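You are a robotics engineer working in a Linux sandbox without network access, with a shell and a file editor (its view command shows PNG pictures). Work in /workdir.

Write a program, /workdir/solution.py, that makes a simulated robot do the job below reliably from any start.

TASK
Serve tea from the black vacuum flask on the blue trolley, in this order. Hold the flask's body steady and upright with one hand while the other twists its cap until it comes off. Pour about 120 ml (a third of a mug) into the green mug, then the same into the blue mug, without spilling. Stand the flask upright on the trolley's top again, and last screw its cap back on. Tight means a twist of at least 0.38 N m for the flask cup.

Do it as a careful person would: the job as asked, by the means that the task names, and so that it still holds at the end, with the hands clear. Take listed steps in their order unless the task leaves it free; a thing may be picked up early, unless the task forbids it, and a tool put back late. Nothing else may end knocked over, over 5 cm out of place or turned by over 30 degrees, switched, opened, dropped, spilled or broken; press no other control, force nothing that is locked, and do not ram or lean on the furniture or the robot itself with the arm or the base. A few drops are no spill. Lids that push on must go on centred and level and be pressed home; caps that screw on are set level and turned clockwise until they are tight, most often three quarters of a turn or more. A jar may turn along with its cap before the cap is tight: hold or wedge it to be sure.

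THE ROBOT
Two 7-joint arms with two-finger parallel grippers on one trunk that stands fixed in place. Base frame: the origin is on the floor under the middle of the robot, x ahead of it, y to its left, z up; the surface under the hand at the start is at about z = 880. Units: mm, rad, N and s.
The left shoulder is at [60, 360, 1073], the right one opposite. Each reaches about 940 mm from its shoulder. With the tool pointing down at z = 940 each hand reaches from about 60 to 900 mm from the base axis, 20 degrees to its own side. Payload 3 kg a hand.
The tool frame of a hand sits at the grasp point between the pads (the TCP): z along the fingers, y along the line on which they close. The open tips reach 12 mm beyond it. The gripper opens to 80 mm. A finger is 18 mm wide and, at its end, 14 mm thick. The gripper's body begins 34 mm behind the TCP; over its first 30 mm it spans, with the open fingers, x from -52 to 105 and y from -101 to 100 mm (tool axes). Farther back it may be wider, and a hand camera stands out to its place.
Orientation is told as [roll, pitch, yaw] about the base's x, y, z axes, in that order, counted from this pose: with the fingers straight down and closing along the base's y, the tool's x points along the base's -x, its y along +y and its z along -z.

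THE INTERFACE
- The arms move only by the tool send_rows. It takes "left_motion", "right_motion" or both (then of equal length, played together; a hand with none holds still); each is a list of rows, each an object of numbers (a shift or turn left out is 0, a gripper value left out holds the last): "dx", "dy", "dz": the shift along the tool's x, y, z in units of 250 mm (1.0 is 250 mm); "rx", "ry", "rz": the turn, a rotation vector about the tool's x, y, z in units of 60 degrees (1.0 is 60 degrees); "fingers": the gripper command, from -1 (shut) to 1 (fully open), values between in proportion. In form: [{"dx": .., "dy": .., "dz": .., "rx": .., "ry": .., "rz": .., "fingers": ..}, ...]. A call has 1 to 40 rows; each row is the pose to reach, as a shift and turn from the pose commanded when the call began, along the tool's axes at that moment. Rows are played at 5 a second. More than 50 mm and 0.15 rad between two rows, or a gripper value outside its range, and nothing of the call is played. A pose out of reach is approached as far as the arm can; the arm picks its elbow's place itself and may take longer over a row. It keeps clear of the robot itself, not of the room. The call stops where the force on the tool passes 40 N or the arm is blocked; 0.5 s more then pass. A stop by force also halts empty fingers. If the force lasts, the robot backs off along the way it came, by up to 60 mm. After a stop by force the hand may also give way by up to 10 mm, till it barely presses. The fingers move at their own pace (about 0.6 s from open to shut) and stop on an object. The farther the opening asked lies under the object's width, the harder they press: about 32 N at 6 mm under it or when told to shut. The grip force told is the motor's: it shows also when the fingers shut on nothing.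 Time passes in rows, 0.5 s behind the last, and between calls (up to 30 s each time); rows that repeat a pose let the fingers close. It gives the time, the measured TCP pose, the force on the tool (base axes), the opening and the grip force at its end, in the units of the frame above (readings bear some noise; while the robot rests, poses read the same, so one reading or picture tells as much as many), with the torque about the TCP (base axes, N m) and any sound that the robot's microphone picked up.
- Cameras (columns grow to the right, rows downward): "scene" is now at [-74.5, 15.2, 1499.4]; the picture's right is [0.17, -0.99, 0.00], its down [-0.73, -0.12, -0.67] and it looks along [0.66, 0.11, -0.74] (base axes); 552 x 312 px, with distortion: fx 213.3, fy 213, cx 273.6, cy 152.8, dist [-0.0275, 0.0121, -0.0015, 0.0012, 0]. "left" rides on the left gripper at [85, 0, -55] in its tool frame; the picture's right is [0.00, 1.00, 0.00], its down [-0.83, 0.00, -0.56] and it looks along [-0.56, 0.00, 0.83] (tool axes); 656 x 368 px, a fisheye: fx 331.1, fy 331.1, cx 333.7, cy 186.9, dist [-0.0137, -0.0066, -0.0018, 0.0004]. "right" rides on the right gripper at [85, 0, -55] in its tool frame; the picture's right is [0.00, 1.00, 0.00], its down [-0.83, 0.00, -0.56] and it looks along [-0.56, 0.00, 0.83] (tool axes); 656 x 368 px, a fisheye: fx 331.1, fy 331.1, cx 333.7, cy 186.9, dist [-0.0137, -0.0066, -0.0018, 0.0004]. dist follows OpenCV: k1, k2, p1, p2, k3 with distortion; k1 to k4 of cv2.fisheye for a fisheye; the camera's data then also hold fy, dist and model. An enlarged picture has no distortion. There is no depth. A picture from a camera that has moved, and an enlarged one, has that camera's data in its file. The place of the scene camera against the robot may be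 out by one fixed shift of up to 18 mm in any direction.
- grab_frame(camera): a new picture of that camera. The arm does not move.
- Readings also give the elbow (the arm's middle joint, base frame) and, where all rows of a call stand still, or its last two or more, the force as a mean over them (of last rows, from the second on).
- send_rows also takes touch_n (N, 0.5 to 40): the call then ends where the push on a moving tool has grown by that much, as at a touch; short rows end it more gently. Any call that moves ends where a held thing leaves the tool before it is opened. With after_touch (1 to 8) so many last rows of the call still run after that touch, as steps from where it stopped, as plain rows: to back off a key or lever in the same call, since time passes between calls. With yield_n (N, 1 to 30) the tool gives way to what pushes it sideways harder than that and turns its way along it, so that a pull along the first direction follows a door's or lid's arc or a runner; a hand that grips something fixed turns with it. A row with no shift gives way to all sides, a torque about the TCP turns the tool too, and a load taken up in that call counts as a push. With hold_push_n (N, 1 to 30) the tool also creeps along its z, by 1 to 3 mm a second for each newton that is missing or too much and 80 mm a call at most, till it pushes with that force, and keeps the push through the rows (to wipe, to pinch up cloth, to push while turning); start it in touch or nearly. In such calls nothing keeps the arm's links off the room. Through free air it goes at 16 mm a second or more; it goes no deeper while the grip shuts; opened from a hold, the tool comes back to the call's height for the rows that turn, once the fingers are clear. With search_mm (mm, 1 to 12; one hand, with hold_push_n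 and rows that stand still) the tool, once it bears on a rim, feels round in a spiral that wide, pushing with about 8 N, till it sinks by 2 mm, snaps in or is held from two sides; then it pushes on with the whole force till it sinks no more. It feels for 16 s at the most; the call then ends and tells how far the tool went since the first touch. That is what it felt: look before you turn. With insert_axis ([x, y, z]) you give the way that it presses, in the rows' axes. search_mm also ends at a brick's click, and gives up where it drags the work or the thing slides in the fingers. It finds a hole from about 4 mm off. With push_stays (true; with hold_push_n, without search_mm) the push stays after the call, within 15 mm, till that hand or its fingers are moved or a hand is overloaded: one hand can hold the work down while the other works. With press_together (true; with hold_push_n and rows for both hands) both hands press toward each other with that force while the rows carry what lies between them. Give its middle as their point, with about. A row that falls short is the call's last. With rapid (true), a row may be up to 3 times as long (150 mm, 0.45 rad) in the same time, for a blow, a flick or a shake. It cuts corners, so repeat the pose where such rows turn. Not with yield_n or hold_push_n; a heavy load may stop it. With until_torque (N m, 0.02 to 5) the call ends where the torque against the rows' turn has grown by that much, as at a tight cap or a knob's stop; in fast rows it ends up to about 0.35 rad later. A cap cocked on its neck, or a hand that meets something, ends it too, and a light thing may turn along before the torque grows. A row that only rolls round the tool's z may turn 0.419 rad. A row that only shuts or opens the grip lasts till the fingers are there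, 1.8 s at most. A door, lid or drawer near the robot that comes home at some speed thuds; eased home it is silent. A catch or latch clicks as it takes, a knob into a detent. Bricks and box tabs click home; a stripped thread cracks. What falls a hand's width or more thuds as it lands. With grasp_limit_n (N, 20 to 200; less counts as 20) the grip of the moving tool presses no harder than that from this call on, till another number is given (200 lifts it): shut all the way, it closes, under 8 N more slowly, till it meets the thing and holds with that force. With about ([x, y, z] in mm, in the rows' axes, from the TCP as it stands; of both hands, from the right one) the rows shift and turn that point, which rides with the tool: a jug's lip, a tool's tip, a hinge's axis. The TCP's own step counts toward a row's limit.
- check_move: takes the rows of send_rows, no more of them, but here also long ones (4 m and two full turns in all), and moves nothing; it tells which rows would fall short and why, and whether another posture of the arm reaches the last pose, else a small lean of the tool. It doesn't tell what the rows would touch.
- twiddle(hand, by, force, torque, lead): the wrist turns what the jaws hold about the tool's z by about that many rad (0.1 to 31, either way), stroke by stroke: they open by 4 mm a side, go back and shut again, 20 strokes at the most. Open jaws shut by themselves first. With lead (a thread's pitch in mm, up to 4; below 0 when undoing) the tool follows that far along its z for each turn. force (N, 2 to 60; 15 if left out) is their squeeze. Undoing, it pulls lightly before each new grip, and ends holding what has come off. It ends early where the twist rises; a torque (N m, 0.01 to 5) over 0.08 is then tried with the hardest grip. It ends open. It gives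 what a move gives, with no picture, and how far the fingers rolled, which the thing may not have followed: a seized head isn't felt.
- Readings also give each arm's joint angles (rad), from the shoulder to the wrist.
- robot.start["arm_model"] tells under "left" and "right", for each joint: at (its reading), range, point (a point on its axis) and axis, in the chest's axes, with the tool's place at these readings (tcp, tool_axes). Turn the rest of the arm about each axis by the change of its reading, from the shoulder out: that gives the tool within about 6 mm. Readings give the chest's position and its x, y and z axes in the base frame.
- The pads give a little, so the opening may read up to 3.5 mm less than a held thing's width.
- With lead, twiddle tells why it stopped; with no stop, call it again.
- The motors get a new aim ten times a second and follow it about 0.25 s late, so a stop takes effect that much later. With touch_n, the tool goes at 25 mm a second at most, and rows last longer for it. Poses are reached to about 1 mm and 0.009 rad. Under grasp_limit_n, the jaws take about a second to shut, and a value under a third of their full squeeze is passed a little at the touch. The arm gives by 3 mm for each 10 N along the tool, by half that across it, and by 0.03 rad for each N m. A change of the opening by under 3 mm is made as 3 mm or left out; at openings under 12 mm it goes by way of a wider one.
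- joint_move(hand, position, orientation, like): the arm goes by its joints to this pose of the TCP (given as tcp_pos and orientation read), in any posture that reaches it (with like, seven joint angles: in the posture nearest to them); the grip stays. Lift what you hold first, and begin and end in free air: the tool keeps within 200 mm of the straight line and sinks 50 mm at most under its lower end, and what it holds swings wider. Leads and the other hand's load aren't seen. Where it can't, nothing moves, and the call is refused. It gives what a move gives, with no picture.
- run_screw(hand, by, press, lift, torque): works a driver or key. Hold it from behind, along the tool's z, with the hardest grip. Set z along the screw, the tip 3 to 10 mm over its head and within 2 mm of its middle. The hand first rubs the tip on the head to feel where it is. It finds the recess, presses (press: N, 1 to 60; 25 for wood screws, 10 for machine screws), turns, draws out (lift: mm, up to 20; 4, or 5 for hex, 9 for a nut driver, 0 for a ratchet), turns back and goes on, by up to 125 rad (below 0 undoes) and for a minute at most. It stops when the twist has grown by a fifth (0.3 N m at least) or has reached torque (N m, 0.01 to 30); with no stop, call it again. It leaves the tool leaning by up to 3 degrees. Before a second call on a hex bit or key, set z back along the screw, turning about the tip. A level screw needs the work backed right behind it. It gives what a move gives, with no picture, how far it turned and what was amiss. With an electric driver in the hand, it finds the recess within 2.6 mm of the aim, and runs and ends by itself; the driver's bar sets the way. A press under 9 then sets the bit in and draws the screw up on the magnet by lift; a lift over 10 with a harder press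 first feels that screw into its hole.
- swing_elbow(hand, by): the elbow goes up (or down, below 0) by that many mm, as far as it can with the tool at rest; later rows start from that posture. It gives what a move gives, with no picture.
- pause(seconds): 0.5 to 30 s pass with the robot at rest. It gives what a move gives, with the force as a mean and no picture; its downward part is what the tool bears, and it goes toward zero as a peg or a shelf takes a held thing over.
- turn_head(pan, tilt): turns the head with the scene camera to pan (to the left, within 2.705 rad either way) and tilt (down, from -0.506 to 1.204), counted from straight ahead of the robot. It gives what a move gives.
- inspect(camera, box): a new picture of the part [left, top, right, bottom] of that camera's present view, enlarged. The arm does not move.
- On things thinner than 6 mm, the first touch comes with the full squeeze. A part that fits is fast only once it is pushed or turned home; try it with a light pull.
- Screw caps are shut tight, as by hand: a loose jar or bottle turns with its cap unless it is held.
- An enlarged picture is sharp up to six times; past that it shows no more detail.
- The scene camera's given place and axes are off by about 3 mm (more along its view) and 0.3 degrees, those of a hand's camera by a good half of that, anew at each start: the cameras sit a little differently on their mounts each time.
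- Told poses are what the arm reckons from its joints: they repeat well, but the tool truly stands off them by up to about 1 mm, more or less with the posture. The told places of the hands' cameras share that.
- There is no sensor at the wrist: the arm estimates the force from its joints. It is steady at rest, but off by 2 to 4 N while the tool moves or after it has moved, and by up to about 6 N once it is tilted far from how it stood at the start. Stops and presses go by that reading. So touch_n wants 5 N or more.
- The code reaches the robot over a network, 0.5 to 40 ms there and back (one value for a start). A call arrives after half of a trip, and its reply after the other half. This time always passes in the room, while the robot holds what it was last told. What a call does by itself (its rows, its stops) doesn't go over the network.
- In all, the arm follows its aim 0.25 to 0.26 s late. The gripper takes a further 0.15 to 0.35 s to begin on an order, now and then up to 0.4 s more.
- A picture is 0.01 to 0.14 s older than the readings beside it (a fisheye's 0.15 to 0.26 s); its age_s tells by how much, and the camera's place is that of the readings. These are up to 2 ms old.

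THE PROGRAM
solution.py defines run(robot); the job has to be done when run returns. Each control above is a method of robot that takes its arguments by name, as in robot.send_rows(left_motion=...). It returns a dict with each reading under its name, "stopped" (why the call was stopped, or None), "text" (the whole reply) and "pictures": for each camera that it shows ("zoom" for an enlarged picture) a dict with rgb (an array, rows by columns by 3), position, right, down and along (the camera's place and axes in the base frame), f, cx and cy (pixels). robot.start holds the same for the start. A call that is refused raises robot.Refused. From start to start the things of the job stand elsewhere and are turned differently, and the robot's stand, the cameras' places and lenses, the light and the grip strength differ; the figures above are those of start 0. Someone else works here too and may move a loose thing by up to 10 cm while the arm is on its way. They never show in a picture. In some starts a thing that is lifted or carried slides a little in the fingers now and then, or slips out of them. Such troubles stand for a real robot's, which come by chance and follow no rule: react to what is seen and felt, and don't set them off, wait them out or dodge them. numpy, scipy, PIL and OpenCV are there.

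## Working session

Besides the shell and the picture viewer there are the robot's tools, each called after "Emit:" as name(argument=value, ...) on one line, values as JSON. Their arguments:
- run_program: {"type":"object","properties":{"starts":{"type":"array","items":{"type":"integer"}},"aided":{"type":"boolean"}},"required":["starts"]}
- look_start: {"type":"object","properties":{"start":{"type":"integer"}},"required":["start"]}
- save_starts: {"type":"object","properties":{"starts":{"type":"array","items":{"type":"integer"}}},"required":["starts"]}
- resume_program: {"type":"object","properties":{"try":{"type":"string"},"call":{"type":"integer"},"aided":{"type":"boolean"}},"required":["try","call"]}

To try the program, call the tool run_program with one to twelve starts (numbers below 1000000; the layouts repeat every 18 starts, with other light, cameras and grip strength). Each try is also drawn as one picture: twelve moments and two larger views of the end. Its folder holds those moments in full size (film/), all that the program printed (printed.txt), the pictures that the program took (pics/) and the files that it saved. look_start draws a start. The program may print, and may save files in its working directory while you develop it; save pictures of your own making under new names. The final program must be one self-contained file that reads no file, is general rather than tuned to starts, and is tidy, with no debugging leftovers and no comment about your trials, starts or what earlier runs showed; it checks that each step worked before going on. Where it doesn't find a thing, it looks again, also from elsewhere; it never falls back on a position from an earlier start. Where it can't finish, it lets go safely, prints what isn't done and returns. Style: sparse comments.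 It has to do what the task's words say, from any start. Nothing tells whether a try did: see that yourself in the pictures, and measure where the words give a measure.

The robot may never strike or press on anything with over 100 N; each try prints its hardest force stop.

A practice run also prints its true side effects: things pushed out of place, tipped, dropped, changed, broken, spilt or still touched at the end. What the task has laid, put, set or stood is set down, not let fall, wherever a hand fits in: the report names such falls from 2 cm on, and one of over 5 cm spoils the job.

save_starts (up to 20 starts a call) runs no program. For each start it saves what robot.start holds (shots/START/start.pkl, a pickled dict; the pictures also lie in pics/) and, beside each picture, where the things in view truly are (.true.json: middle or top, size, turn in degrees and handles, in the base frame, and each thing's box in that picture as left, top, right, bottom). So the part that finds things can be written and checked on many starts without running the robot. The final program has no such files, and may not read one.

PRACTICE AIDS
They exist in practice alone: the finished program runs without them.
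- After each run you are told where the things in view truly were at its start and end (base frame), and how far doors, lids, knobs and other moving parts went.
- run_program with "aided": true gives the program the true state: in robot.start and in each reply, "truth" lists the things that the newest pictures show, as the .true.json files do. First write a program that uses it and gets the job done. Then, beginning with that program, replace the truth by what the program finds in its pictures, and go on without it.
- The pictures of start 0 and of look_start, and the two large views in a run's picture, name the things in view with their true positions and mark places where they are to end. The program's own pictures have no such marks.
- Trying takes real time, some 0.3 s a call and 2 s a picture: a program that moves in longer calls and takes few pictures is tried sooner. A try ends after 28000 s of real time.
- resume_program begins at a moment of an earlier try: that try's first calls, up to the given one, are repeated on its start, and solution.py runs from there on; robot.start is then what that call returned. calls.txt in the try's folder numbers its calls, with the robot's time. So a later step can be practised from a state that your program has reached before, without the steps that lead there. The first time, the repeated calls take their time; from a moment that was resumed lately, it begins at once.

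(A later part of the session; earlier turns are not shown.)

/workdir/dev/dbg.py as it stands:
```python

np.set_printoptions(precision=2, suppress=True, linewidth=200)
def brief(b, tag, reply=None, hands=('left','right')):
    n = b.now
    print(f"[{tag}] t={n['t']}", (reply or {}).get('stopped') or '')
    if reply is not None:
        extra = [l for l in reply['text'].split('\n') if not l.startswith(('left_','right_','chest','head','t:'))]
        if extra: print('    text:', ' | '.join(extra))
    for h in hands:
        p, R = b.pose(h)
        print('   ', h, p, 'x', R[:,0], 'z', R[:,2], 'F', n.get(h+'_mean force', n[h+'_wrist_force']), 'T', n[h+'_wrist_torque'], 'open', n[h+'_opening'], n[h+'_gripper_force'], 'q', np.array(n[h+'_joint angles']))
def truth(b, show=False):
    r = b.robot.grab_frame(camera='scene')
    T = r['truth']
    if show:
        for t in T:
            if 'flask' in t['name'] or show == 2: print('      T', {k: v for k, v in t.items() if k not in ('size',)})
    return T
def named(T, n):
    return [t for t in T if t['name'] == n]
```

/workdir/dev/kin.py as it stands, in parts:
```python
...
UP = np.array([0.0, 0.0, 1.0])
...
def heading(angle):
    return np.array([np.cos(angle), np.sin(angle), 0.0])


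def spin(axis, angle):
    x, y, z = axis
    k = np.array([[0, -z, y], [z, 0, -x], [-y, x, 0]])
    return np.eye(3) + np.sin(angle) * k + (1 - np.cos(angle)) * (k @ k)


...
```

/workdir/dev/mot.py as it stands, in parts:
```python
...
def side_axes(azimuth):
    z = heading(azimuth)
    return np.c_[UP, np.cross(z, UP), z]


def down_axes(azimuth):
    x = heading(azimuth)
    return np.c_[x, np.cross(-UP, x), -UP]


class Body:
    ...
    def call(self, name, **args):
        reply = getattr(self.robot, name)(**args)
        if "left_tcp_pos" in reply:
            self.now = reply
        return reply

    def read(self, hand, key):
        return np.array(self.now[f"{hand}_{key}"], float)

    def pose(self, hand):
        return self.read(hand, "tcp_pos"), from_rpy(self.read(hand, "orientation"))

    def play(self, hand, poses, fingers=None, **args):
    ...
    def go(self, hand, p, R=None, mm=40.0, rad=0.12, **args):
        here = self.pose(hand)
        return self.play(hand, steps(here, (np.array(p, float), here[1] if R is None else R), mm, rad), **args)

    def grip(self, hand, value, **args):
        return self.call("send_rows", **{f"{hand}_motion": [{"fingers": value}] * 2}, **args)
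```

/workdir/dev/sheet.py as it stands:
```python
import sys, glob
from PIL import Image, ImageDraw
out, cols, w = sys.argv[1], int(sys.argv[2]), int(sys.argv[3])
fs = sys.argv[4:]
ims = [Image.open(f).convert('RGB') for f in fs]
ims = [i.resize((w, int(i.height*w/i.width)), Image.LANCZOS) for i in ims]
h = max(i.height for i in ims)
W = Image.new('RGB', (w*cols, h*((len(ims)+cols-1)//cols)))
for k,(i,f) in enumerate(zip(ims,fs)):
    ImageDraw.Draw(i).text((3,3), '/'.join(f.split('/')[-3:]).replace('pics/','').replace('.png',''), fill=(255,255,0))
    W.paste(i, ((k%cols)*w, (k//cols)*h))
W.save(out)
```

View /workdir/pics/s.png

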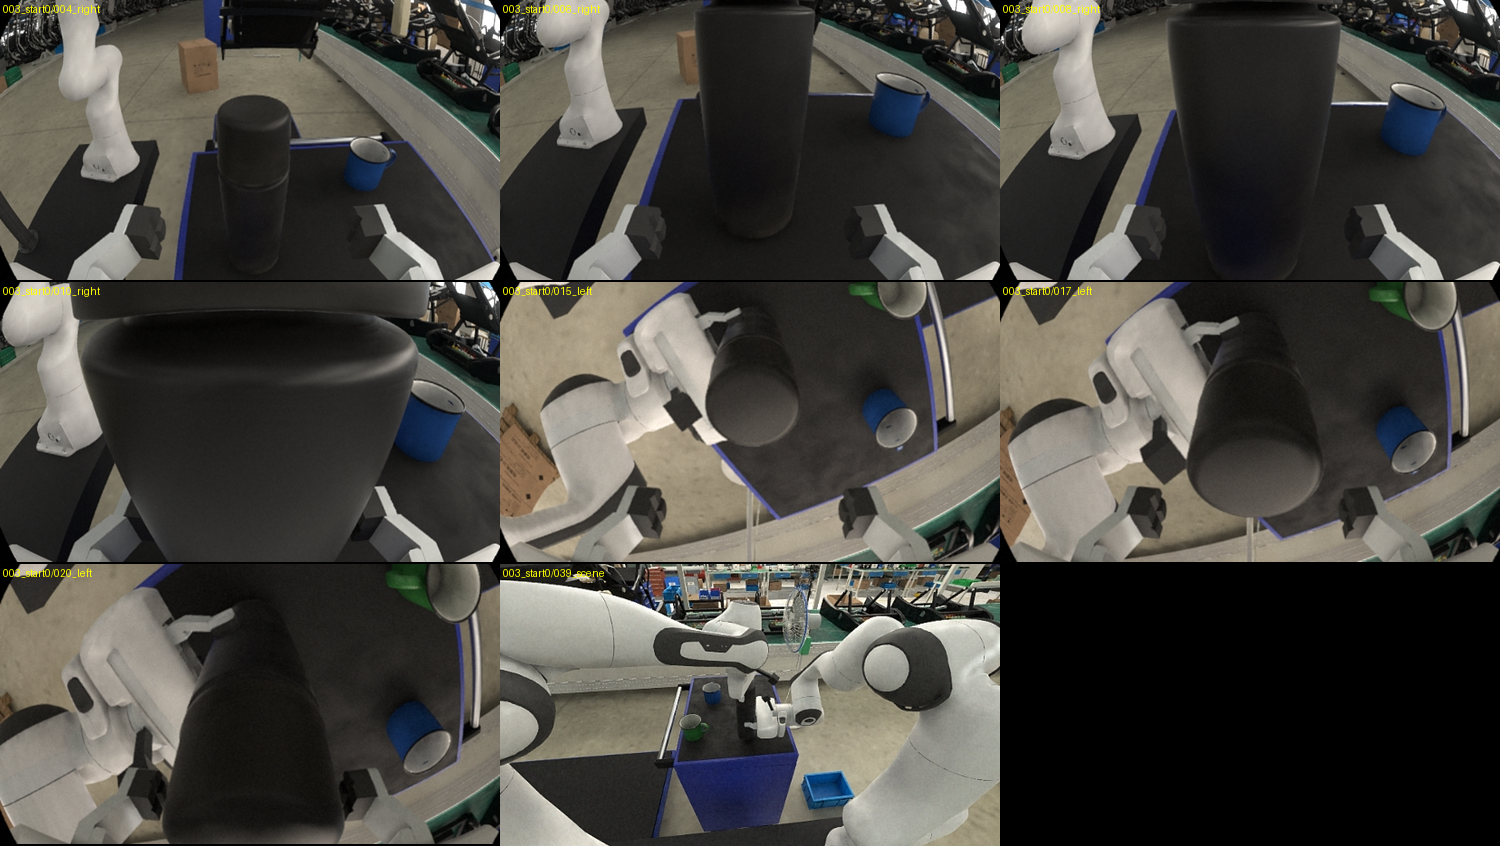

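```bash
cd /workdir/dev; cat > e2.py <<'EOF'

def run(robot):
    b = Body(robot)
    brief(b, 'start')
    for k in range(4):
        brief(b, 'open', b.grip('left', 1), ['left'])
        brief(b, 'back', b.call('send_rows', left_motion=[{'rz': 0.39*i} for i in range(1,9)]), ['left'])
        brief(b, 'shut', b.grip('left', -1), ['left'])
        for j in range(3):
            r = b.call('send_rows', left_motion=[{'rz': -0.26*i, 'dz': -0.15*i/250} for i in range(1,5)])
            brief(b, 'turn', r, ['left'])
            truth(b, True)
        p, R = b.pose('left')
        r = b.go('left', p + 4*UP, mm=2)
        brief(b, 'pull', r)
        T = truth(b, True)
        if abs(b.read('left','wrist_force')[2]) < 5: break
        b.go('left', p, mm=2)
    p, R = b.pose('left')
    brief(b, 'up', b.go('left', p + 70*UP, mm=10))
    truth(b, True)
    b.call('grab_frame', camera='left'); b.call('grab_frame', camera='right')
    p, R = b.pose('left')
    brief(b, 'up', b.go('left', p + 60*UP - 85*R[:,0], mm=20))
    b.call('grab_frame', camera='left')
    b.call('inspect', camera='left', box=[260, 0, 410, 120])
    brief(b, 'w', b.call('pause', seconds=1))
    p, R = b.pose('left')
    brief(b, 'up', b.go('left', p + np.array([0,150,50]), mm=30))
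    p, R = b.pose('right')
    brief(b, 'w', b.call('pause', seconds=1))
    brief(b, 'lift', b.go('right', p + 30*UP, mm=5))
    brief(b, 'w', b.call('pause', seconds=1))
    truth(b, True)
    b.call('grab_frame', camera='right')
EOF
cat kin.py mot.py dbg.py e2.py > ../solution.py; tail -3 ../runs/003_start0/calls.txt
```

```text
35 25.4 s grab_frame
36 26.3 s send_rows
37 26.3 s grab_frame
```

Emit:
resume_program(try="003_start0", call=36, aided=true)

```text
start 0: the program ran to its end; ended at 61 s after 37 calls; force stops 0; side effects: hoist flask is still touched; hoist flask/cap is still touched; picture: runs/004_start0/film.png
truly, at the start (base frame, mm): vacuum flask middle [475.0, -66.0, 1002.0], turned -3.0 degrees; enamel mug middle [492.0, 143.0, 923.0], turned -106.0 degrees; enamel mug middle [735.0, 83.0, 923.0], turned 1.0 degrees; hoist trolley top top [650.0, -20.0, 883.0], turned 90.0 degrees; flask cup middle [475.0, -66.0, 1102.0], turned -3.0 degrees
truly, at the end (base frame, mm): vacuum flask middle [476.0, -67.0, 1032.0], turned -2.0 degrees; enamel mug middle [492.0, 143.0, 923.0], turned -106.0 degrees; enamel mug middle [735.0, 83.0, 923.0], turned 1.0 degrees; hoist trolley top top [650.0, -20.0, 883.0], turned 90.0 degrees; flask cup middle [511.0, 161.0, 1290.0], turned 107.0 degrees
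  11.5 1253.8] x [-0.41 -0.91 -0.  ] z [ 0.01 -0.   -1.  ] F [-0.6, -0.9, -0.9] T [0.11, -0.1, -0.26] open 72.2 32.0 q [ 0.41  0.04  0.25  1.55 -0.01  1.55  1.81]
    right [475.5 -72.2 990.6] x [0. 0. 1.] z [ 0.09  1.   -0.  ] F [0.4, 1.9, 2.9] T [0.07, -0.21, 0.06] open 72.8 32.1 q [0.17 0.13 0.07 2.55 1.86 1.42 0.44]
[w] t=53.7 
    left [ 510.8   11.3 1253.5] x [-0.41 -0.91 -0.  ] z [ 0.01  0.   -1.  ] F [-0.6, -0.93, -0.82] T [0.14, -0.1, -0.25] open 72.2 32.2 q [ 0.41  0.04  0.25  1.55 -0.02  1.55  1.81]
    right [475.4 -72.2 990.6] x [-0. -0.  1.] z [0.09 1.   0.  ] F [0.52, 2.32, 2.83] T [0.05, -0.25, 0.06] open 72.8 32.5 q [0.17 0.13 0.07 2.55 1.86 1.42 0.44]
[up] t=55.5 
    text: left joints allow a turn about the tool's z of: [5.236, -0.524]
    left [ 511.   161.4 1303.9] x [-0.41 -0.91 -0.  ] z [ 0.01 -0.   -1.  ] F [0.2, -1.2, -0.5] T [0.16, 0.0, -0.11] open 72.2 32.0 q [ 0.29 -0.17  0.11  1.67  0.02  1.64  1.54]
    right [475.4 -72.1 990.7] x [0. 0. 1.] z [ 0.09  1.   -0.  ] F [-0.9, 1.9, 2.2] T [0.07, -0.27, 0.07] open 72.8 32.2 q [0.17 0.13 0.07 2.55 1.86 1.42 0.44]
[w] t=57.0 
    left [ 511.1  161.3 1303.7] x [-0.41 -0.91 -0.  ] z [ 0.01  0.   -1.  ] F [0.16, -1.27, -0.56] T [0.16, 0.0, -0.11] open 72.2 31.8 q [ 0.29 -0.17  0.11  1.67  0.02  1.64  1.54]
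    right [475.4 -72.2 990.6] x [0. 0. 1.] z [ 0.1  1.  -0. ] F [-0.25, 2.94, 2.37] T [0.07, -0.26, 0.08] open 72.8 32.0 q [0.17 0.13 0.07 2.55 1.86 1.42 0.44]
[lift] t=58.9 
    text: right joints allow a turn about the tool's z of: [1.396, -4.014]
    left [ 511.3  161.3 1303.6] x [-0.41 -0.91 -0.  ] z [ 0.01  0.   -1.  ] F [0.4, -1.1, -0.8] T [0.18, 0.04, -0.11] open 72.2 31.5 q [ 0.29 -0.17  0.11  1.67  0.02  1.64  1.54]
    right [ 475.1  -71.9 1020.7] x [-0.  0.  1.] z [ 0.09  1.   -0.  ] F [-1.5, 3.2, -4.6] T [0.04, -0.18, -0.12] open 72.8 31.9 q [0.17 0.04 0.07 2.56 1.86 1.4  0.51]
[w] t=60.5 
    left [ 511.2  161.3 1303.7] x [-0.41 -0.91 -0.  ] z [ 0.01  0.   -1.  ] F [0.35, -1.11, -0.74] T [0.19, 0.03, -0.12] open 72.2 31.9 q [ 0.29 -0.17  0.11  1.67  0.02  1.64  1.54]
    right [ 475.2  -71.9 1020.6] x [-0.  0.  1.] z [ 0.09  1.   -0.  ] F [-1.5, 3.19, -4.58] T [0.06, -0.18, -0.12] open 72.8 32.1 q [0.17 0.04 0.07 2.56 1.86 1.4  0.51]
      T {'name': 'vacuum flask', 'centre': [476.0, -67.0, 1032.0], 'yaw': -2.0, 'tilt': 0, 'foot_top_z': [913.0, 1151.0]}
      T {'name': 'flask cup', 'centre': [511.0, 161.0, 1290.0], 'yaw': 107.0, 'tilt': 0, 'foot_top_z': [1259.0, 1322.0]}
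```

```bash
cd /workdir; grep -v -E "joints allow|'vacuum flask'" runs/004_start0/printed.txt | head -64 | cut -c1-170; python3 dev/sheet.py pics/s.png 3 520 $(ls runs/004_start0/pics/*_{right,left,zoom}.png | grep -v 000_ | tail -5) $(ls runs/004_start0/pics/*scene.png | tail -1)
```

```text
[start] t=26.3 
    left [ 475.4  -66.2 1113.3] x [-0.41 -0.91  0.  ] z [-0. -0. -1.] F [1.8, -2.7, 2.8] T [0.06, 0.17, -0.17] open 70.8 32.0 q [ 0.48  0.12  0.33  1.81 -0.04  1.21  1.97
    right [474.8 -71.1 991.1] x [0. 0. 1.] z [ 0.09  1.   -0.  ] F [-5.1, 3.8, 3.1] T [-0.07, -0.18, 0.19] open 72.8 32.2 q [0.17 0.13 0.07 2.55 1.86 1.42 0.44]
[open] t=27.4 
    left [ 475.3  -65.8 1112. ] x [-0.41 -0.91  0.  ] z [-0. -0. -1.] F [1.27, -0.98, 1.02] T [0.05, 0.06, -0.07] open 80.1 0.1 q [ 0.48  0.12  0.33  1.82 -0.04  1.21  1.
[back] t=29.6 
    left [ 475.3  -65.5 1112.1] x [0.53 0.85 0.  ] z [ 0.  0. -1.] F [0.8, -1.0, 1.0] T [0.11, 0.08, -0.08] open 80.1 0.1 q [ 0.33  0.13  0.5   1.81 -0.07  1.21 -1.28]
[shut] t=31.4 
    left [ 476.   -66.2 1112.4] x [0.53 0.85 0.  ] z [ 0.  0. -1.] F [1.23, -0.92, 0.78] T [-0.03, 0.08, -0.14] open 72.2 32.1 q [ 0.33  0.13  0.5   1.81 -0.07  1.21 -1.2
[turn] t=32.8 
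    left [ 475.9  -66.1 1113.1] x [-0.51  0.86  0.  ] z [-0.  0. -1.] F [1.6, -1.3, 0.4] T [0.06, 0.14, -0.14] open 72.2 31.5 q [ 0.38  0.13  0.44  1.81 -0.06  1.22 -0.19
      T {'name': 'flask cup', 'centre': [476.0, -66.0, 1103.0], 'yaw': 155.0, 'tilt': 0, 'foot_top_z': [1072.0, 1135.0]}
[turn] t=34.1 
    left [ 475.8  -66.1 1113.9] x [-1.   -0.06  0.  ] z [-0. -0. -1.] F [2.6, -1.8, 0.3] T [0.09, 0.48, -0.08] open 72.2 31.8 q [ 0.44  0.13  0.38  1.81 -0.05  1.22  0.89
      T {'name': 'flask cup', 'centre': [476.0, -66.0, 1104.0], 'yaw': -142.0, 'tilt': 0, 'foot_top_z': [1073.0, 1136.0]}
[turn] t=35.5 
    left [ 475.8  -66.2 1114.3] x [-0.41 -0.91  0.  ] z [-0. -0. -1.] F [0.9, -1.0, 2.9] T [0.06, 0.31, -0.18] open 72.2 31.6 q [ 0.49  0.12  0.33  1.81 -0.04  1.22  1.97
      T {'name': 'flask cup', 'centre': [476.0, -66.0, 1105.0], 'yaw': -80.0, 'tilt': 0, 'foot_top_z': [1073.0, 1136.0]}
[pull] t=36.5 
    left [ 475.8  -65.9 1114.5] x [-0.41 -0.91  0.  ] z [ 0. -0. -1.] F [2.2, -0.9, -6.7] T [-0.02, 0.17, -0.15] open 72.2 32.4 q [ 0.49  0.12  0.33  1.81 -0.04  1.21  1.
    right [475.3 -71.5 990.6] x [-0. -0.  1.] z [0.09 1.   0.  ] F [-2.1, 4.3, 2.5] T [-0.05, -0.34, 0.14] open 72.8 32.4 q [0.17 0.13 0.07 2.55 1.86 1.42 0.44]
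      T {'name': 'flask cup', 'centre': [476.0, -66.0, 1105.0], 'yaw': -80.0, 'tilt': 0, 'foot_top_z': [1073.0, 1137.0]}
[open] t=39.2 
    left [ 476.4  -66.3 1114.6] x [-0.41 -0.91  0.  ] z [ 0.  0. -1.] F [0.58, -0.38, -0.19] T [0.02, 0.08, -0.09] open 80.1 0.0 q [ 0.49  0.12  0.33  1.81 -0.04  1.22  1
[back] t=41.4 
    left [ 475.3  -66.3 1117.8] x [0.53 0.85 0.  ] z [ 0.  0. -1.] F [0.5, -0.3, 1.2] T [0.04, -0.03, -0.05] open 80.1 0.0 q [ 0.34  0.13  0.49  1.8  -0.07  1.23 -1.29]
[shut] t=43.2 
    left [ 475.6  -66.4 1118. ] x [ 0.52  0.85 -0.  ] z [ 0. -0. -1.] F [2.01, -0.36, 0.96] T [0.08, 0.16, -0.09] open 72.2 32.5 q [ 0.34  0.13  0.49  1.8  -0.07  1.22 -1
[turn] t=44.6 
    left [ 476.2  -66.7 1118.6] x [-0.51  0.86 -0.  ] z [ 0. -0. -1.] F [3.0, -0.2, 1.1] T [-0.1, 0.24, -0.14] open 72.2 32.0 q [ 0.39  0.13  0.43  1.8  -0.06  1.23 -0.19
      T {'name': 'flask cup', 'centre': [476.0, -66.0, 1105.0], 'yaw': -18.0, 'tilt': 0, 'foot_top_z': [1074.0, 1137.0]}
[turn] t=46.0 
    left [ 475.8  -66.8 1118.8] x [-1.   -0.06 -0.  ] z [ 0.  0. -1.] F [2.9, -0.1, 0.8] T [0.02, -0.09, -0.07] open 72.2 32.3 q [ 0.45  0.12  0.37  1.8  -0.05  1.23  0.8
      T {'name': 'flask cup', 'centre': [476.0, -67.0, 1106.0], 'yaw': 45.0, 'tilt': 0, 'foot_top_z': [1074.0, 1137.0]}
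[turn] t=47.3 
    left [ 475.5  -66.2 1119.9] x [-0.41 -0.91 -0.  ] z [ 0.01  0.   -1.  ] F [2.4, 1.0, -0.2] T [-0.03, 0.0, -0.12] open 72.2 31.7 q [ 0.5   0.12  0.32  1.8  -0.04  1.22
      T {'name': 'flask cup', 'centre': [476.0, -66.0, 1107.0], 'yaw': 107.0, 'tilt': 0, 'foot_top_z': [1075.0, 1138.0]}
[pull] t=48.3 
    left [ 475.9  -66.4 1123.1] x [-0.41 -0.91 -0.  ] z [ 0.01  0.   -1.  ] F [0.7, 0.8, -0.8] T [-0.11, 0.02, -0.22] open 72.2 32.0 q [ 0.5   0.12  0.32  1.79 -0.04  1.2
    right [475.5 -72.2 990.6] x [0. 0. 1.] z [ 0.09  1.   -0.  ] F [0.7, 2.2, 2.7] T [0.1, -0.24, 0.07] open 72.8 32.5 q [0.17 0.13 0.07 2.55 1.86 1.42 0.44]
      T {'name': 'flask cup', 'centre': [476.0, -67.0, 1110.0], 'yaw': 107.0, 'tilt': 0, 'foot_top_z': [1078.0, 1142.0]}
[up] t=50.3 
    left [ 475.7  -66.  1193.3] x [-0.41 -0.91 -0.  ] z [ 0.01  0.   -1.  ] F [-0.8, -0.7, -2.0] T [0.04, -0.09, -0.29] open 72.2 31.8 q [ 0.5   0.11  0.32  1.63 -0.04  1
    right [475.5 -72.2 990.6] x [0. 0. 1.] z [ 0.09  1.   -0.  ] F [0.8, 2.3, 2.8] T [0.1, -0.24, 0.04] open 72.8 31.9 q [0.17 0.13 0.07 2.55 1.86 1.42 0.44]
      T {'name': 'flask cup', 'centre': [476.0, -66.0, 1180.0], 'yaw': 107.0, 'tilt': 0, 'foot_top_z': [1149.0, 1212.0]}
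[up] t=52.1 
    left [ 510.8   11.5 1253.8] x [-0.41 -0.91 -0.  ] z [ 0.01 -0.   -1.  ] F [-0.6, -0.9, -0.9] T [0.11, -0.1, -0.26] open 72.2 32.0 q [ 0.41  0.04  0.25  1.55 -0.01  1.
    right [475.5 -72.2 990.6] x [0. 0. 1.] z [ 0.09  1.   -0.  ] F [0.4, 1.9, 2.9] T [0.07, -0.21, 0.06] open 72.8 32.1 q [0.17 0.13 0.07 2.55 1.86 1.42 0.44]
[w] t=53.7 
    left [ 510.8   11.3 1253.5] x [-0.41 -0.91 -0.  ] z [ 0.01  0.   -1.  ] F [-0.6, -0.93, -0.82] T [0.14, -0.1, -0.25] open 72.2 32.2 q [ 0.41  0.04  0.25  1.55 -0.02  
    right [475.4 -72.2 990.6] x [-0. -0.  1.] z [0.09 1.   0.  ] F [0.52, 2.32, 2.83] T [0.05, -0.25, 0.06] open 72.8 32.5 q [0.17 0.13 0.07 2.55 1.86 1.42 0.44]
[up] t=55.5 
    left [ 511.   161.4 1303.9] x [-0.41 -0.91 -0.  ] z [ 0.01 -0.   -1.  ] F [0.2, -1.2, -0.5] T [0.16, 0.0, -0.11] open 72.2 32.0 q [ 0.29 -0.17  0.11  1.67  0.02  1.64
    right [475.4 -72.1 990.7] x [0. 0. 1.] z [ 0.09  1.   -0.  ] F [-0.9, 1.9, 2.2] T [0.07, -0.27, 0.07] open 72.8 32.2 q [0.17 0.13 0.07 2.55 1.86 1.42 0.44]
[w] t=57.0 
    left [ 511.1  161.3 1303.7] x [-0.41 -0.91 -0.  ] z [ 0.01  0.   -1.  ] F [0.16, -1.27, -0.56] T [0.16, 0.0, -0.11] open 72.2 31.8 q [ 0.29 -0.17  0.11  1.67  0.02  1
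    right [475.4 -72.2 990.6] x [0. 0. 1.] z [ 0.1  1.  -0. ] F [-0.25, 2.94, 2.37] T [0.07, -0.26, 0.08] open 72.8 32.0 q [0.17 0.13 0.07 2.55 1.86 1.42 0.44]
[lift] t=58.9 
    left [ 511.3  161.3 1303.6] x [-0.41 -0.91 -0.  ] z [ 0.01  0.   -1.  ] F [0.4, -1.1, -0.8] T [0.18, 0.04, -0.11] open 72.2 31.5 q [ 0.29 -0.17  0.11  1.67  0.02  1.6
    right [ 475.1  -71.9 1020.7] x [-0.  0.  1.] z [ 0.09  1.   -0.  ] F [-1.5, 3.2, -4.6] T [0.04, -0.18, -0.12] open 72.8 31.9 q [0.17 0.04 0.07 2.56 1.86 1.4  0.51]
[w] t=60.5 
    left [ 511.2  161.3 1303.7] x [-0.41 -0.91 -0.  ] z [ 0.01  0.   -1.  ] F [0.35, -1.11, -0.74] T [0.19, 0.03, -0.12] open 72.2 31.9 q [ 0.29 -0.17  0.11  1.67  0.02  
    right [ 475.2  -71.9 1020.6] x [-0.  0.  1.] z [ 0.09  1.   -0.  ] F [-1.5, 3.19, -4.58] T [0.06, -0.18, -0.12] open 72.8 32.1 q [0.17 0.04 0.07 2.56 1.86 1.4  0.51]
      T {'name': 'flask cup', 'centre': [511.0, 161.0, 1290.0], 'yaw': 107.0, 'tilt': 0, 'foot_top_z': [1259.0, 1322.0]}
```

View /workdir/pics/s.png

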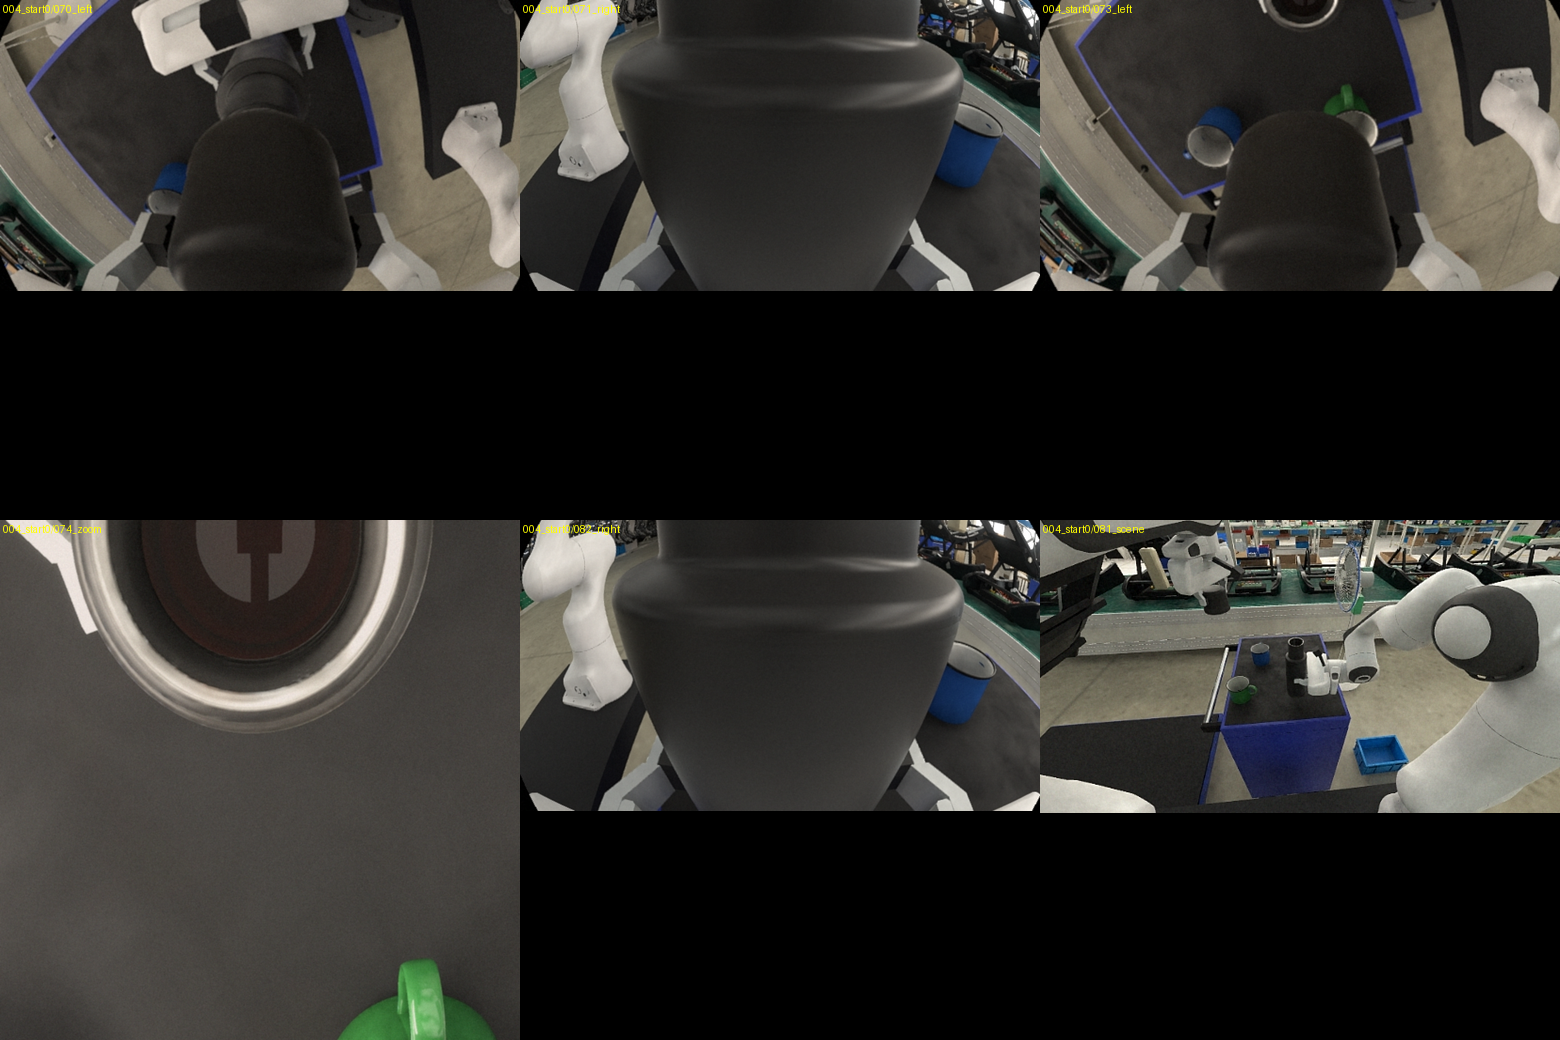

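```bash
cd /workdir/dev; tail -4 ../runs/004_start0/calls.txt; cat >> dbg.py <<'EOF'
def project(pic, P):
    d = np.atleast_2d(P) - pic['position']
    x, y, z = d @ pic['right'], d @ pic['down'], d @ pic['along']
    if pic.get('model') == 'fisheye':
        r = np.hypot(x, y) + 1e-9; th = np.arctan2(r, z); k = pic['dist']
        s = th * (1 + k[0]*th**2 + k[1]*th**4 + k[2]*th**6 + k[3]*th**8) / r
        u, v = x*s, y*s
    else:
        u, v = x/z, y/z
        if pic.get('model') == 'radial':
            k1, k2, p1, p2, k3 = pic['dist']; r2 = u*u+v*v; g = 1 + k1*r2 + k2*r2**2 + k3*r2**3
            u, v = u*g + 2*p1*u*v + p2*(r2+2*u*u), v*g + p1*(r2+2*v*v) + 2*p2*u*v
    return np.c_[pic['cx'] + pic['f']*u, pic['cy'] + pic.get('fy', pic['f'])*v]
def zoom_at(b, cam, P, half):
    pic = b.call('grab_frame', camera=cam)['pictures'][cam]
    c = project(pic, P)[0]; r = half*pic['f']/np.linalg.norm(P-pic['position'])
    H, W = pic['rgb'].shape[:2]
    box = [int(max(0,c[0]-r)), int(max(0,c[1]-r)), int(min(W,c[0]+r)), int(min(H,c[1]+r))]
    b.call('inspect', camera=cam, box=box)
    return box
CAM = np.array([85., 0, -55])
def view_pose(target, azimuth, elev, dist, off=np.radians(14)):
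    h = heading(azimuth); ray = h*np.cos(elev) - UP*np.sin(elev)
    R = spin(np.cross(UP, h), -(np.pi/2 - elev - off)) @ down_axes(azimuth + np.pi)
    return target - dist*ray - R @ CAM, R
EOF
cat > e3.py <<'EOF'

def tilted(lip, alpha, phi, th):
    h = heading(alpha); T = spin(np.cross(UP, h), th)
    R = T @ side_axes(alpha + phi)
    return lip - T @ h * 28 - R @ np.array([130.5, 0, 5.5]), R

def run(robot):
    b = Body(robot)
    T = truth(b)
    mug = np.array([492., 143, 963])
    mouth = np.array([476., -67, 1151])
    b.go('left', *view_pose(mouth, np.radians(-100), np.radians(85), 220))
    zoom_at(b, 'left', mouth, 45)
    b.go('left', *view_pose(mouth, np.radians(-100), np.radians(45), 220))
    zoom_at(b, 'left', mouth, 55)
    brief(b, 'view', b.go('left', *view_pose(mug - 30*UP, np.radians(-70), np.radians(55), 300)))
    box = zoom_at(b, 'left', mug - 10*UP, 75)
    al = np.radians(85)
    def pose(deg):
        th = np.radians(deg)
        lip = mug - 15*heading(al); lip[2] = max(985, 900 + 238*np.cos(th) + 10*np.sin(th))
        lip -= heading(al) * max(0, 55-deg) * 2.5
        return tilted(lip, al, 0, th)
    b.go('right', *pose(0))
    brief(b, 'tilt', b.play('right', [pose(d) for d in range(3, 52, 3)]), ['right'])
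    truth(b, True)
    for d in range(54, 90, 2):
        brief(b, f'tilt {d}', b.play('right', [pose(d)]*5), ['right'])
        r = b.call('inspect', camera='left', box=box)
        print([t for t in r['truth'] if t['name'] not in ('hoist trolley top', 'flask cup')])
    brief(b, 'back', b.play('right', [pose(d) for d in range(85, 40, -3)]), ['right'])
    b.call('inspect', camera='left', box=box)
    truth(b, 2)
EOF
cat kin.py mot.py dbg.py e3.py > ../solution.py
```

```text
70 58.9 s send_rows
71 60.5 s pause
72 60.5 s grab_frame
73 60.5 s grab_frame
```

Emit:
resume_program(try="004_start0", call=73, aided=true)

```text
start 0: the program ran to its end; ended at 110 s after 52 calls; force stops 0; side effects: hoist flask tipped; hoist flask is still touched; hoist flask/cap is still touched; picture: runs/005_start0/film.png
truly, at the start (base frame, mm): vacuum flask middle [475.0, -66.0, 1002.0], turned -3.0 degrees; enamel mug middle [492.0, 143.0, 923.0], turned -106.0 degrees; enamel mug middle [735.0, 83.0, 923.0], turned 1.0 degrees; hoist trolley top top [650.0, -20.0, 883.0], turned 90.0 degrees; flask cup middle [475.0, -66.0, 1102.0], turned -3.0 degrees
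truly, at the end (base frame, mm): vacuum flask middle [480.0, -4.0, 1013.0], turned -2.0 degrees; enamel mug middle [492.0, 143.0, 923.0], turned -106.0 degrees; enamel mug middle [735.0, 83.0, 923.0], turned 1.0 degrees; hoist trolley top top [650.0, -20.0, 883.0], turned 90.0 degrees; flask cup middle [469.0, 207.0, 1146.0], turned -27.0 degrees
tre': [735.0, 83.0, 923.0], 'size': [118.0, 86.0, 80.0], 'yaw': 1.0, 'tilt': 0, 'foot_top_z': [883.0, 963.0], 'handles': [[792.0, 84.0, 934.0]]}]
[tilt 86] t=104.7 
    text: right joints allow a turn about the tool's z of: [0.349, -5.76]
    right [ 478.8   -3.6 1008.9] x [0.08 0.99 0.07] z [ 0.    0.07 -1.  ] F [-1.59, 0.77, -3.25] T [-0.16, -0.1, 0.18] open 72.8 31.8 q [ 2.1   0.68 -1.57  2.13  0.84  1.13  1.79]
[{'name': 'vacuum flask', 'centre': [480.0, 8.0, 1006.0], 'size': [75.0, 75.0, 238.0], 'yaw': -5.0, 'tilt': 83, 'foot_top_z': [951.0, 1061.0]}, {'name': 'enamel mug', 'centre': [492.0, 143.0, 923.0], 'size': [118.0, 86.0, 80.0], 'yaw': -106.0, 'tilt': 0, 'foot_top_z': [883.0, 963.0], 'handles': [[476.0, 88.0, 934.0]]}, {'name': 'enamel mug', 'centre': [735.0, 83.0, 923.0], 'size': [118.0, 86.0, 80.0], 'yaw': 1.0, 'tilt': 0, 'foot_top_z': [883.0, 963.0], 'handles': [[792.0, 84.0, 934.0]]}]
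[tilt 88] t=106.3 
    text: right joints allow a turn about the tool's z of: [0.349, -5.934]
    right [ 479.7   -2.8 1014.5] x [0.09 1.   0.03] z [ 0.01  0.03 -1.  ] F [-1.96, 1.97, -4.12] T [-0.11, -0.23, 0.03] open 72.8 32.0 q [ 2.1   0.7  -1.57  2.1   0.81  1.16  1.81]
[{'name': 'vacuum flask', 'centre': [481.0, 9.0, 1011.0], 'size': [75.0, 75.0, 238.0], 'yaw': -5.0, 'tilt': 84, 'foot_top_z': [960.0, 1062.0]}, {'name': 'enamel mug', 'centre': [492.0, 143.0, 923.0], 'size': [118.0, 86.0, 80.0], 'yaw': -106.0, 'tilt': 0, 'foot_top_z': [883.0, 963.0], 'handles': [[476.0, 88.0, 934.0]]}, {'name': 'enamel mug', 'centre': [735.0, 83.0, 923.0], 'size': [118.0, 86.0, 80.0], 'yaw': 1.0, 'tilt': 0, 'foot_top_z': [883.0, 963.0], 'handles': [[792.0, 84.0, 934.0]]}]
[back] t=109.9 
    text: right joints allow a turn about the tool's z of: [0.873, -4.712]
    right [ 477.6  -14.9 1008.4] x [0.06 0.68 0.73] z [ 0.06  0.72 -0.69] F [-2.4, 3.6, -2.5] T [0.01, -0.26, 0.15] open 72.8 31.6 q [ 2.31  0.25 -1.76  2.4   1.47  0.84  1.15]
      T {'name': 'vacuum flask', 'centre': [479.0, -4.0, 1013.0], 'yaw': -2.0, 'tilt': 40, 'foot_top_z': [896.0, 1131.0]}
      T {'name': 'enamel mug', 'centre': [492.0, 143.0, 923.0], 'yaw': -106.0, 'tilt': 0, 'foot_top_z': [883.0, 963.0], 'handles': [[476.0, 88.0, 934.0]]}
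      T {'name': 'enamel mug', 'centre': [735.0, 83.0, 923.0], 'yaw': 1.0, 'tilt': 0, 'foot_top_z': [883.0, 963.0], 'handles': [[792.0, 84.0, 934.0]]}
      T {'name': 'flask cup', 'centre': [469.0, 207.0, 1146.0], 'yaw': -27.0, 'tilt': 21, 'foot_top_z': [1098.0, 1193.0]}
```

```bash
cd /workdir; python3 - <<'EOF'
import re
L=open('runs/005_start0/printed.txt').read().split('\n')
for l in L:
    if l.startswith('[{'):
        T=eval(l); print('      ',[(t['name'],t['centre'],t['tilt']) for t in T if t['name']!='enamel mug'], {k for t in T for k in t})
    elif 'joints allow' not in l: print(l[:175])
EOF
python3 dev/sheet.py pics/s.png 7 240 $(ls runs/005_start0/pics/*_zoom.png | tail -22)
```

```text
[view] t=70.2 
    left [ 467.3  211.6 1158.1] x [-0.31  0.88 -0.36] z [ 0.12 -0.34 -0.93] F [0.1, -0.4, 1.1] T [0.04, -0.3, -0.14] open 72.2 32.4 q [-0.03 -0.53  0.23  2.42  0.48  1.1  -1.2
    right [ 475.2  -71.6 1020.2] x [-0.  0.  1.] z [ 0.09  1.   -0.  ] F [-1.7, 2.0, -3.7] T [-0.1, -0.34, 0.23] open 72.8 32.0 q [0.17 0.04 0.07 2.56 1.86 1.4  0.51]
[tilt] t=75.1 
    right [ 479.    -3.6 1002.1] x [0.07 0.77 0.63] z [ 0.06  0.63 -0.78] F [-1.5, 1.1, -4.0] T [0.08, -0.27, 0.17] open 72.8 32.2 q [ 0.35 -0.01  0.3   2.38  1.1   0.55  1.4 
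      T {'name': 'vacuum flask', 'centre': [481.0, 8.0, 1006.0], 'yaw': -3.0, 'tilt': 49, 'foot_top_z': [898.0, 1113.0]}
      T {'name': 'flask cup', 'centre': [469.0, 207.0, 1146.0], 'yaw': -27.0, 'tilt': 21, 'foot_top_z': [1098.0, 1193.0]}
[tilt 54] t=76.7 
    right [479.5   0.4 998.6] x [0.07 0.81 0.59] z [ 0.05  0.59 -0.81] F [-1.86, 1.55, -4.22] T [-0.02, -0.28, 0.07] open 72.8 31.8 q [0.36 0.   0.3  2.37 1.   0.53 1.49]
       [('vacuum flask', [481.0, 13.0, 1002.0], 52)] {'yaw', 'centre', 'tilt', 'name', 'handles', 'size', 'foot_top_z'}
[tilt 56] t=78.3 
    right [479.9   1.7 995.7] x [0.07 0.82 0.56] z [ 0.05  0.56 -0.83] F [-2.54, 1.91, -4.91] T [-0.03, -0.34, -0.06] open 72.8 31.5 q [0.36 0.01 0.31 2.37 0.94 0.53 1.55]
       [('vacuum flask', [482.0, 14.0, 998.0], 54)] {'yaw', 'centre', 'tilt', 'name', 'handles', 'size', 'foot_top_z'}
[tilt 58] t=79.8 
    right [478.9   0.5 994.3] x [0.08 0.84 0.53] z [ 0.04  0.53 -0.85] F [-0.9, 2.7, -3.86] T [-0.1, -0.06, 0.34] open 72.8 31.9 q [0.36 0.01 0.31 2.37 0.87 0.53 1.62]
       [('vacuum flask', [481.0, 13.0, 996.0], 55)] {'yaw', 'centre', 'tilt', 'name', 'handles', 'size', 'foot_top_z'}
[tilt 60] t=81.4 
    right [479.4  -1.3 991.1] x [0.08 0.86 0.5 ] z [ 0.05  0.5  -0.87] F [-1.97, 1.1, -4.21] T [-0.09, -0.33, 0.19] open 72.8 32.2 q [0.36 0.02 0.31 2.37 0.8  0.52 1.68]
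       [('vacuum flask', [481.0, 11.0, 993.0], 57)] {'yaw', 'centre', 'tilt', 'name', 'handles', 'size', 'foot_top_z'}
[tilt 62] t=83.0 
    right [479.6  -2.7 988.8] x [0.07 0.88 0.47] z [ 0.04  0.47 -0.88] F [0.13, 1.91, -4.07] T [-0.22, -0.03, 0.48] open 72.8 32.0 q [0.36 0.02 0.3  2.36 0.73 0.53 1.72]
       [('vacuum flask', [481.0, 9.0, 990.0], 59)] {'yaw', 'centre', 'tilt', 'name', 'handles', 'size', 'foot_top_z'}
[tilt 64] t=84.6 
    right [479.3  -3.6 986.8] x [0.08 0.9  0.43] z [ 0.04  0.43 -0.9 ] F [-1.19, 2.24, -3.92] T [-0.31, -0.13, 0.3] open 72.8 32.2 q [0.37 0.02 0.3  2.36 0.65 0.53 1.8 ]
       [('vacuum flask', [481.0, 9.0, 988.0], 61)] {'yaw', 'centre', 'tilt', 'name', 'handles', 'size', 'foot_top_z'}
[tilt 66] t=86.2 
    right [479.1  -4.  983. ] x [0.08 0.91 0.41] z [ 0.04  0.41 -0.91] F [-0.35, 0.56, -3.81] T [0.01, -0.06, 0.29] open 72.8 32.7 q [0.37 0.03 0.3  2.36 0.6  0.52 1.84]
       [('vacuum flask', [481.0, 8.0, 984.0], 63)] {'yaw', 'centre', 'tilt', 'name', 'handles', 'size', 'foot_top_z'}
[tilt 68] t=87.8 
    right [478.9  -5.5 980.6] x [0.08 0.92 0.37] z [ 0.03  0.37 -0.93] F [-1.56, 0.32, -3.89] T [0.04, -0.36, 0.16] open 72.8 31.7 q [0.37 0.04 0.3  2.35 0.53 0.55 1.9 ]
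       [('vacuum flask', [481.0, 7.0, 981.0], 65)] {'yaw', 'centre', 'tilt', 'name', 'handles', 'size', 'foot_top_z'}
[tilt 70] t=89.3 
    right [479.2  -4.7 977.4] x [0.08 0.94 0.34] z [ 0.03  0.34 -0.94] F [-1.16, -0.73, -5.39] T [0.2, -0.28, 0.21] open 72.8 31.7 q [0.38 0.05 0.3  2.34 0.46 0.56 1.96]
       [('vacuum flask', [481.0, 8.0, 977.0], 67)] {'yaw', 'centre', 'tilt', 'name', 'handles', 'size', 'foot_top_z'}
[tilt 72] t=90.9 
    right [479.2  -6.2 976.3] x [0.08 0.95 0.31] z [ 0.02  0.31 -0.95] F [-0.76, 1.65, -4.02] T [-0.05, -0.17, 0.18] open 72.8 32.3 q [0.38 0.05 0.29 2.33 0.4  0.58 2.01]
       [('vacuum flask', [481.0, 6.0, 976.0], 69)] {'yaw', 'centre', 'tilt', 'name', 'handles', 'size', 'foot_top_z'}
[tilt 74] t=92.5 
    right [478.7  -6.  981. ] x [0.08 0.96 0.28] z [ 0.03  0.28 -0.96] F [-0.38, 1.99, -3.34] T [-0.21, 0.04, 0.11] open 72.8 31.8 q [0.38 0.05 0.29 2.32 0.33 0.6  2.07]
       [('vacuum flask', [480.0, 6.0, 980.0], 71)] {'yaw', 'centre', 'tilt', 'name', 'handles', 'size', 'foot_top_z'}
[tilt 76] t=96.8 
    right [478.2  -6.5 986.6] x [0.08 0.97 0.24] z [ 0.02  0.24 -0.97] F [-2.15, 1.04, -5.63] T [0.19, -0.25, 0.12] open 72.8 32.0 q [ 2.11  0.6  -1.54  2.23  1.    0.98  1.65
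       [('vacuum flask', [480.0, 6.0, 985.0], 73)] {'yaw', 'centre', 'tilt', 'name', 'handles', 'size', 'foot_top_z'}
[tilt 78] t=98.4 
    right [479.5  -6.4 990.6] x [0.09 0.97 0.21] z [ 0.02  0.21 -0.98] F [-1.12, 0.46, -5.23] T [0.18, -0.09, 0.17] open 72.8 32.2 q [ 2.11  0.61 -1.54  2.21  0.97  1.01  1.68
       [('vacuum flask', [481.0, 6.0, 989.0], 75)] {'yaw', 'centre', 'tilt', 'name', 'handles', 'size', 'foot_top_z'}
[tilt 80] t=100.0 
    right [478.5  -5.6 995. ] x [0.09 0.98 0.17] z [ 0.01  0.17 -0.99] F [-1.83, 1.21, -3.12] T [0.07, -0.18, 0.15] open 72.8 31.7 q [ 2.11  0.63 -1.55  2.19  0.93  1.04  1.71
       [('vacuum flask', [480.0, 7.0, 993.0], 77)] {'yaw', 'centre', 'tilt', 'name', 'handles', 'size', 'foot_top_z'}
[tilt 82] t=101.5 
    right [ 479.5   -5.6 1000.6] x [0.09 0.99 0.14] z [ 0.01  0.14 -0.99] F [-1.44, 1.34, -4.79] T [0.0, -0.11, 0.23] open 72.8 32.1 q [ 2.11  0.65 -1.56  2.17  0.9   1.07  1.
       [('vacuum flask', [481.0, 7.0, 998.0], 78)] {'yaw', 'centre', 'tilt', 'name', 'handles', 'size', 'foot_top_z'}
[tilt 84] t=103.1 
    right [ 478.9   -4.5 1004.6] x [0.08 0.99 0.11] z [ 0.01  0.11 -0.99] F [-0.22, 0.04, -4.39] T [0.23, -0.09, 0.22] open 72.8 31.7 q [ 2.11  0.66 -1.56  2.15  0.87  1.1   1
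       [('vacuum flask', [480.0, 8.0, 1002.0], 80)] {'yaw', 'centre', 'tilt', 'name', 'handles', 'size', 'foot_top_z'}
[tilt 86] t=104.7 
    right [ 478.8   -3.6 1008.9] x [0.08 0.99 0.07] z [ 0.    0.07 -1.  ] F [-1.59, 0.77, -3.25] T [-0.16, -0.1, 0.18] open 72.8 31.8 q [ 2.1   0.68 -1.57  2.13  0.84  1.13  1
       [('vacuum flask', [480.0, 8.0, 1006.0], 83)] {'yaw', 'centre', 'tilt', 'name', 'handles', 'size', 'foot_top_z'}
[tilt 88] t=106.3 
    right [ 479.7   -2.8 1014.5] x [0.09 1.   0.03] z [ 0.01  0.03 -1.  ] F [-1.96, 1.97, -4.12] T [-0.11, -0.23, 0.03] open 72.8 32.0 q [ 2.1   0.7  -1.57  2.1   0.81  1.16  
       [('vacuum flask', [481.0, 9.0, 1011.0], 84)] {'yaw', 'centre', 'tilt', 'name', 'handles', 'size', 'foot_top_z'}
[back] t=109.9 
    right [ 477.6  -14.9 1008.4] x [0.06 0.68 0.73] z [ 0.06  0.72 -0.69] F [-2.4, 3.6, -2.5] T [0.01, -0.26, 0.15] open 72.8 31.6 q [ 2.31  0.25 -1.76  2.4   1.47  0.84  1.15
      T {'name': 'vacuum flask', 'centre': [479.0, -4.0, 1013.0], 'yaw': -2.0, 'tilt': 40, 'foot_top_z': [896.0, 1131.0]}
      T {'name': 'enamel mug', 'centre': [492.0, 143.0, 923.0], 'yaw': -106.0, 'tilt': 0, 'foot_top_z': [883.0, 963.0], 'handles': [[476.0, 88.0, 934.0]]}
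      T {'name': 'enamel mug', 'centre': [735.0, 83.0, 923.0], 'yaw': 1.0, 'tilt': 0, 'foot_top_z': [883.0, 963.0], 'handles': [[792.0, 84.0, 934.0]]}
      T {'name': 'flask cup', 'centre': [469.0, 207.0, 1146.0], 'yaw': -27.0, 'tilt': 21, 'foot_top_z': [1098.0, 1193.0]}
```

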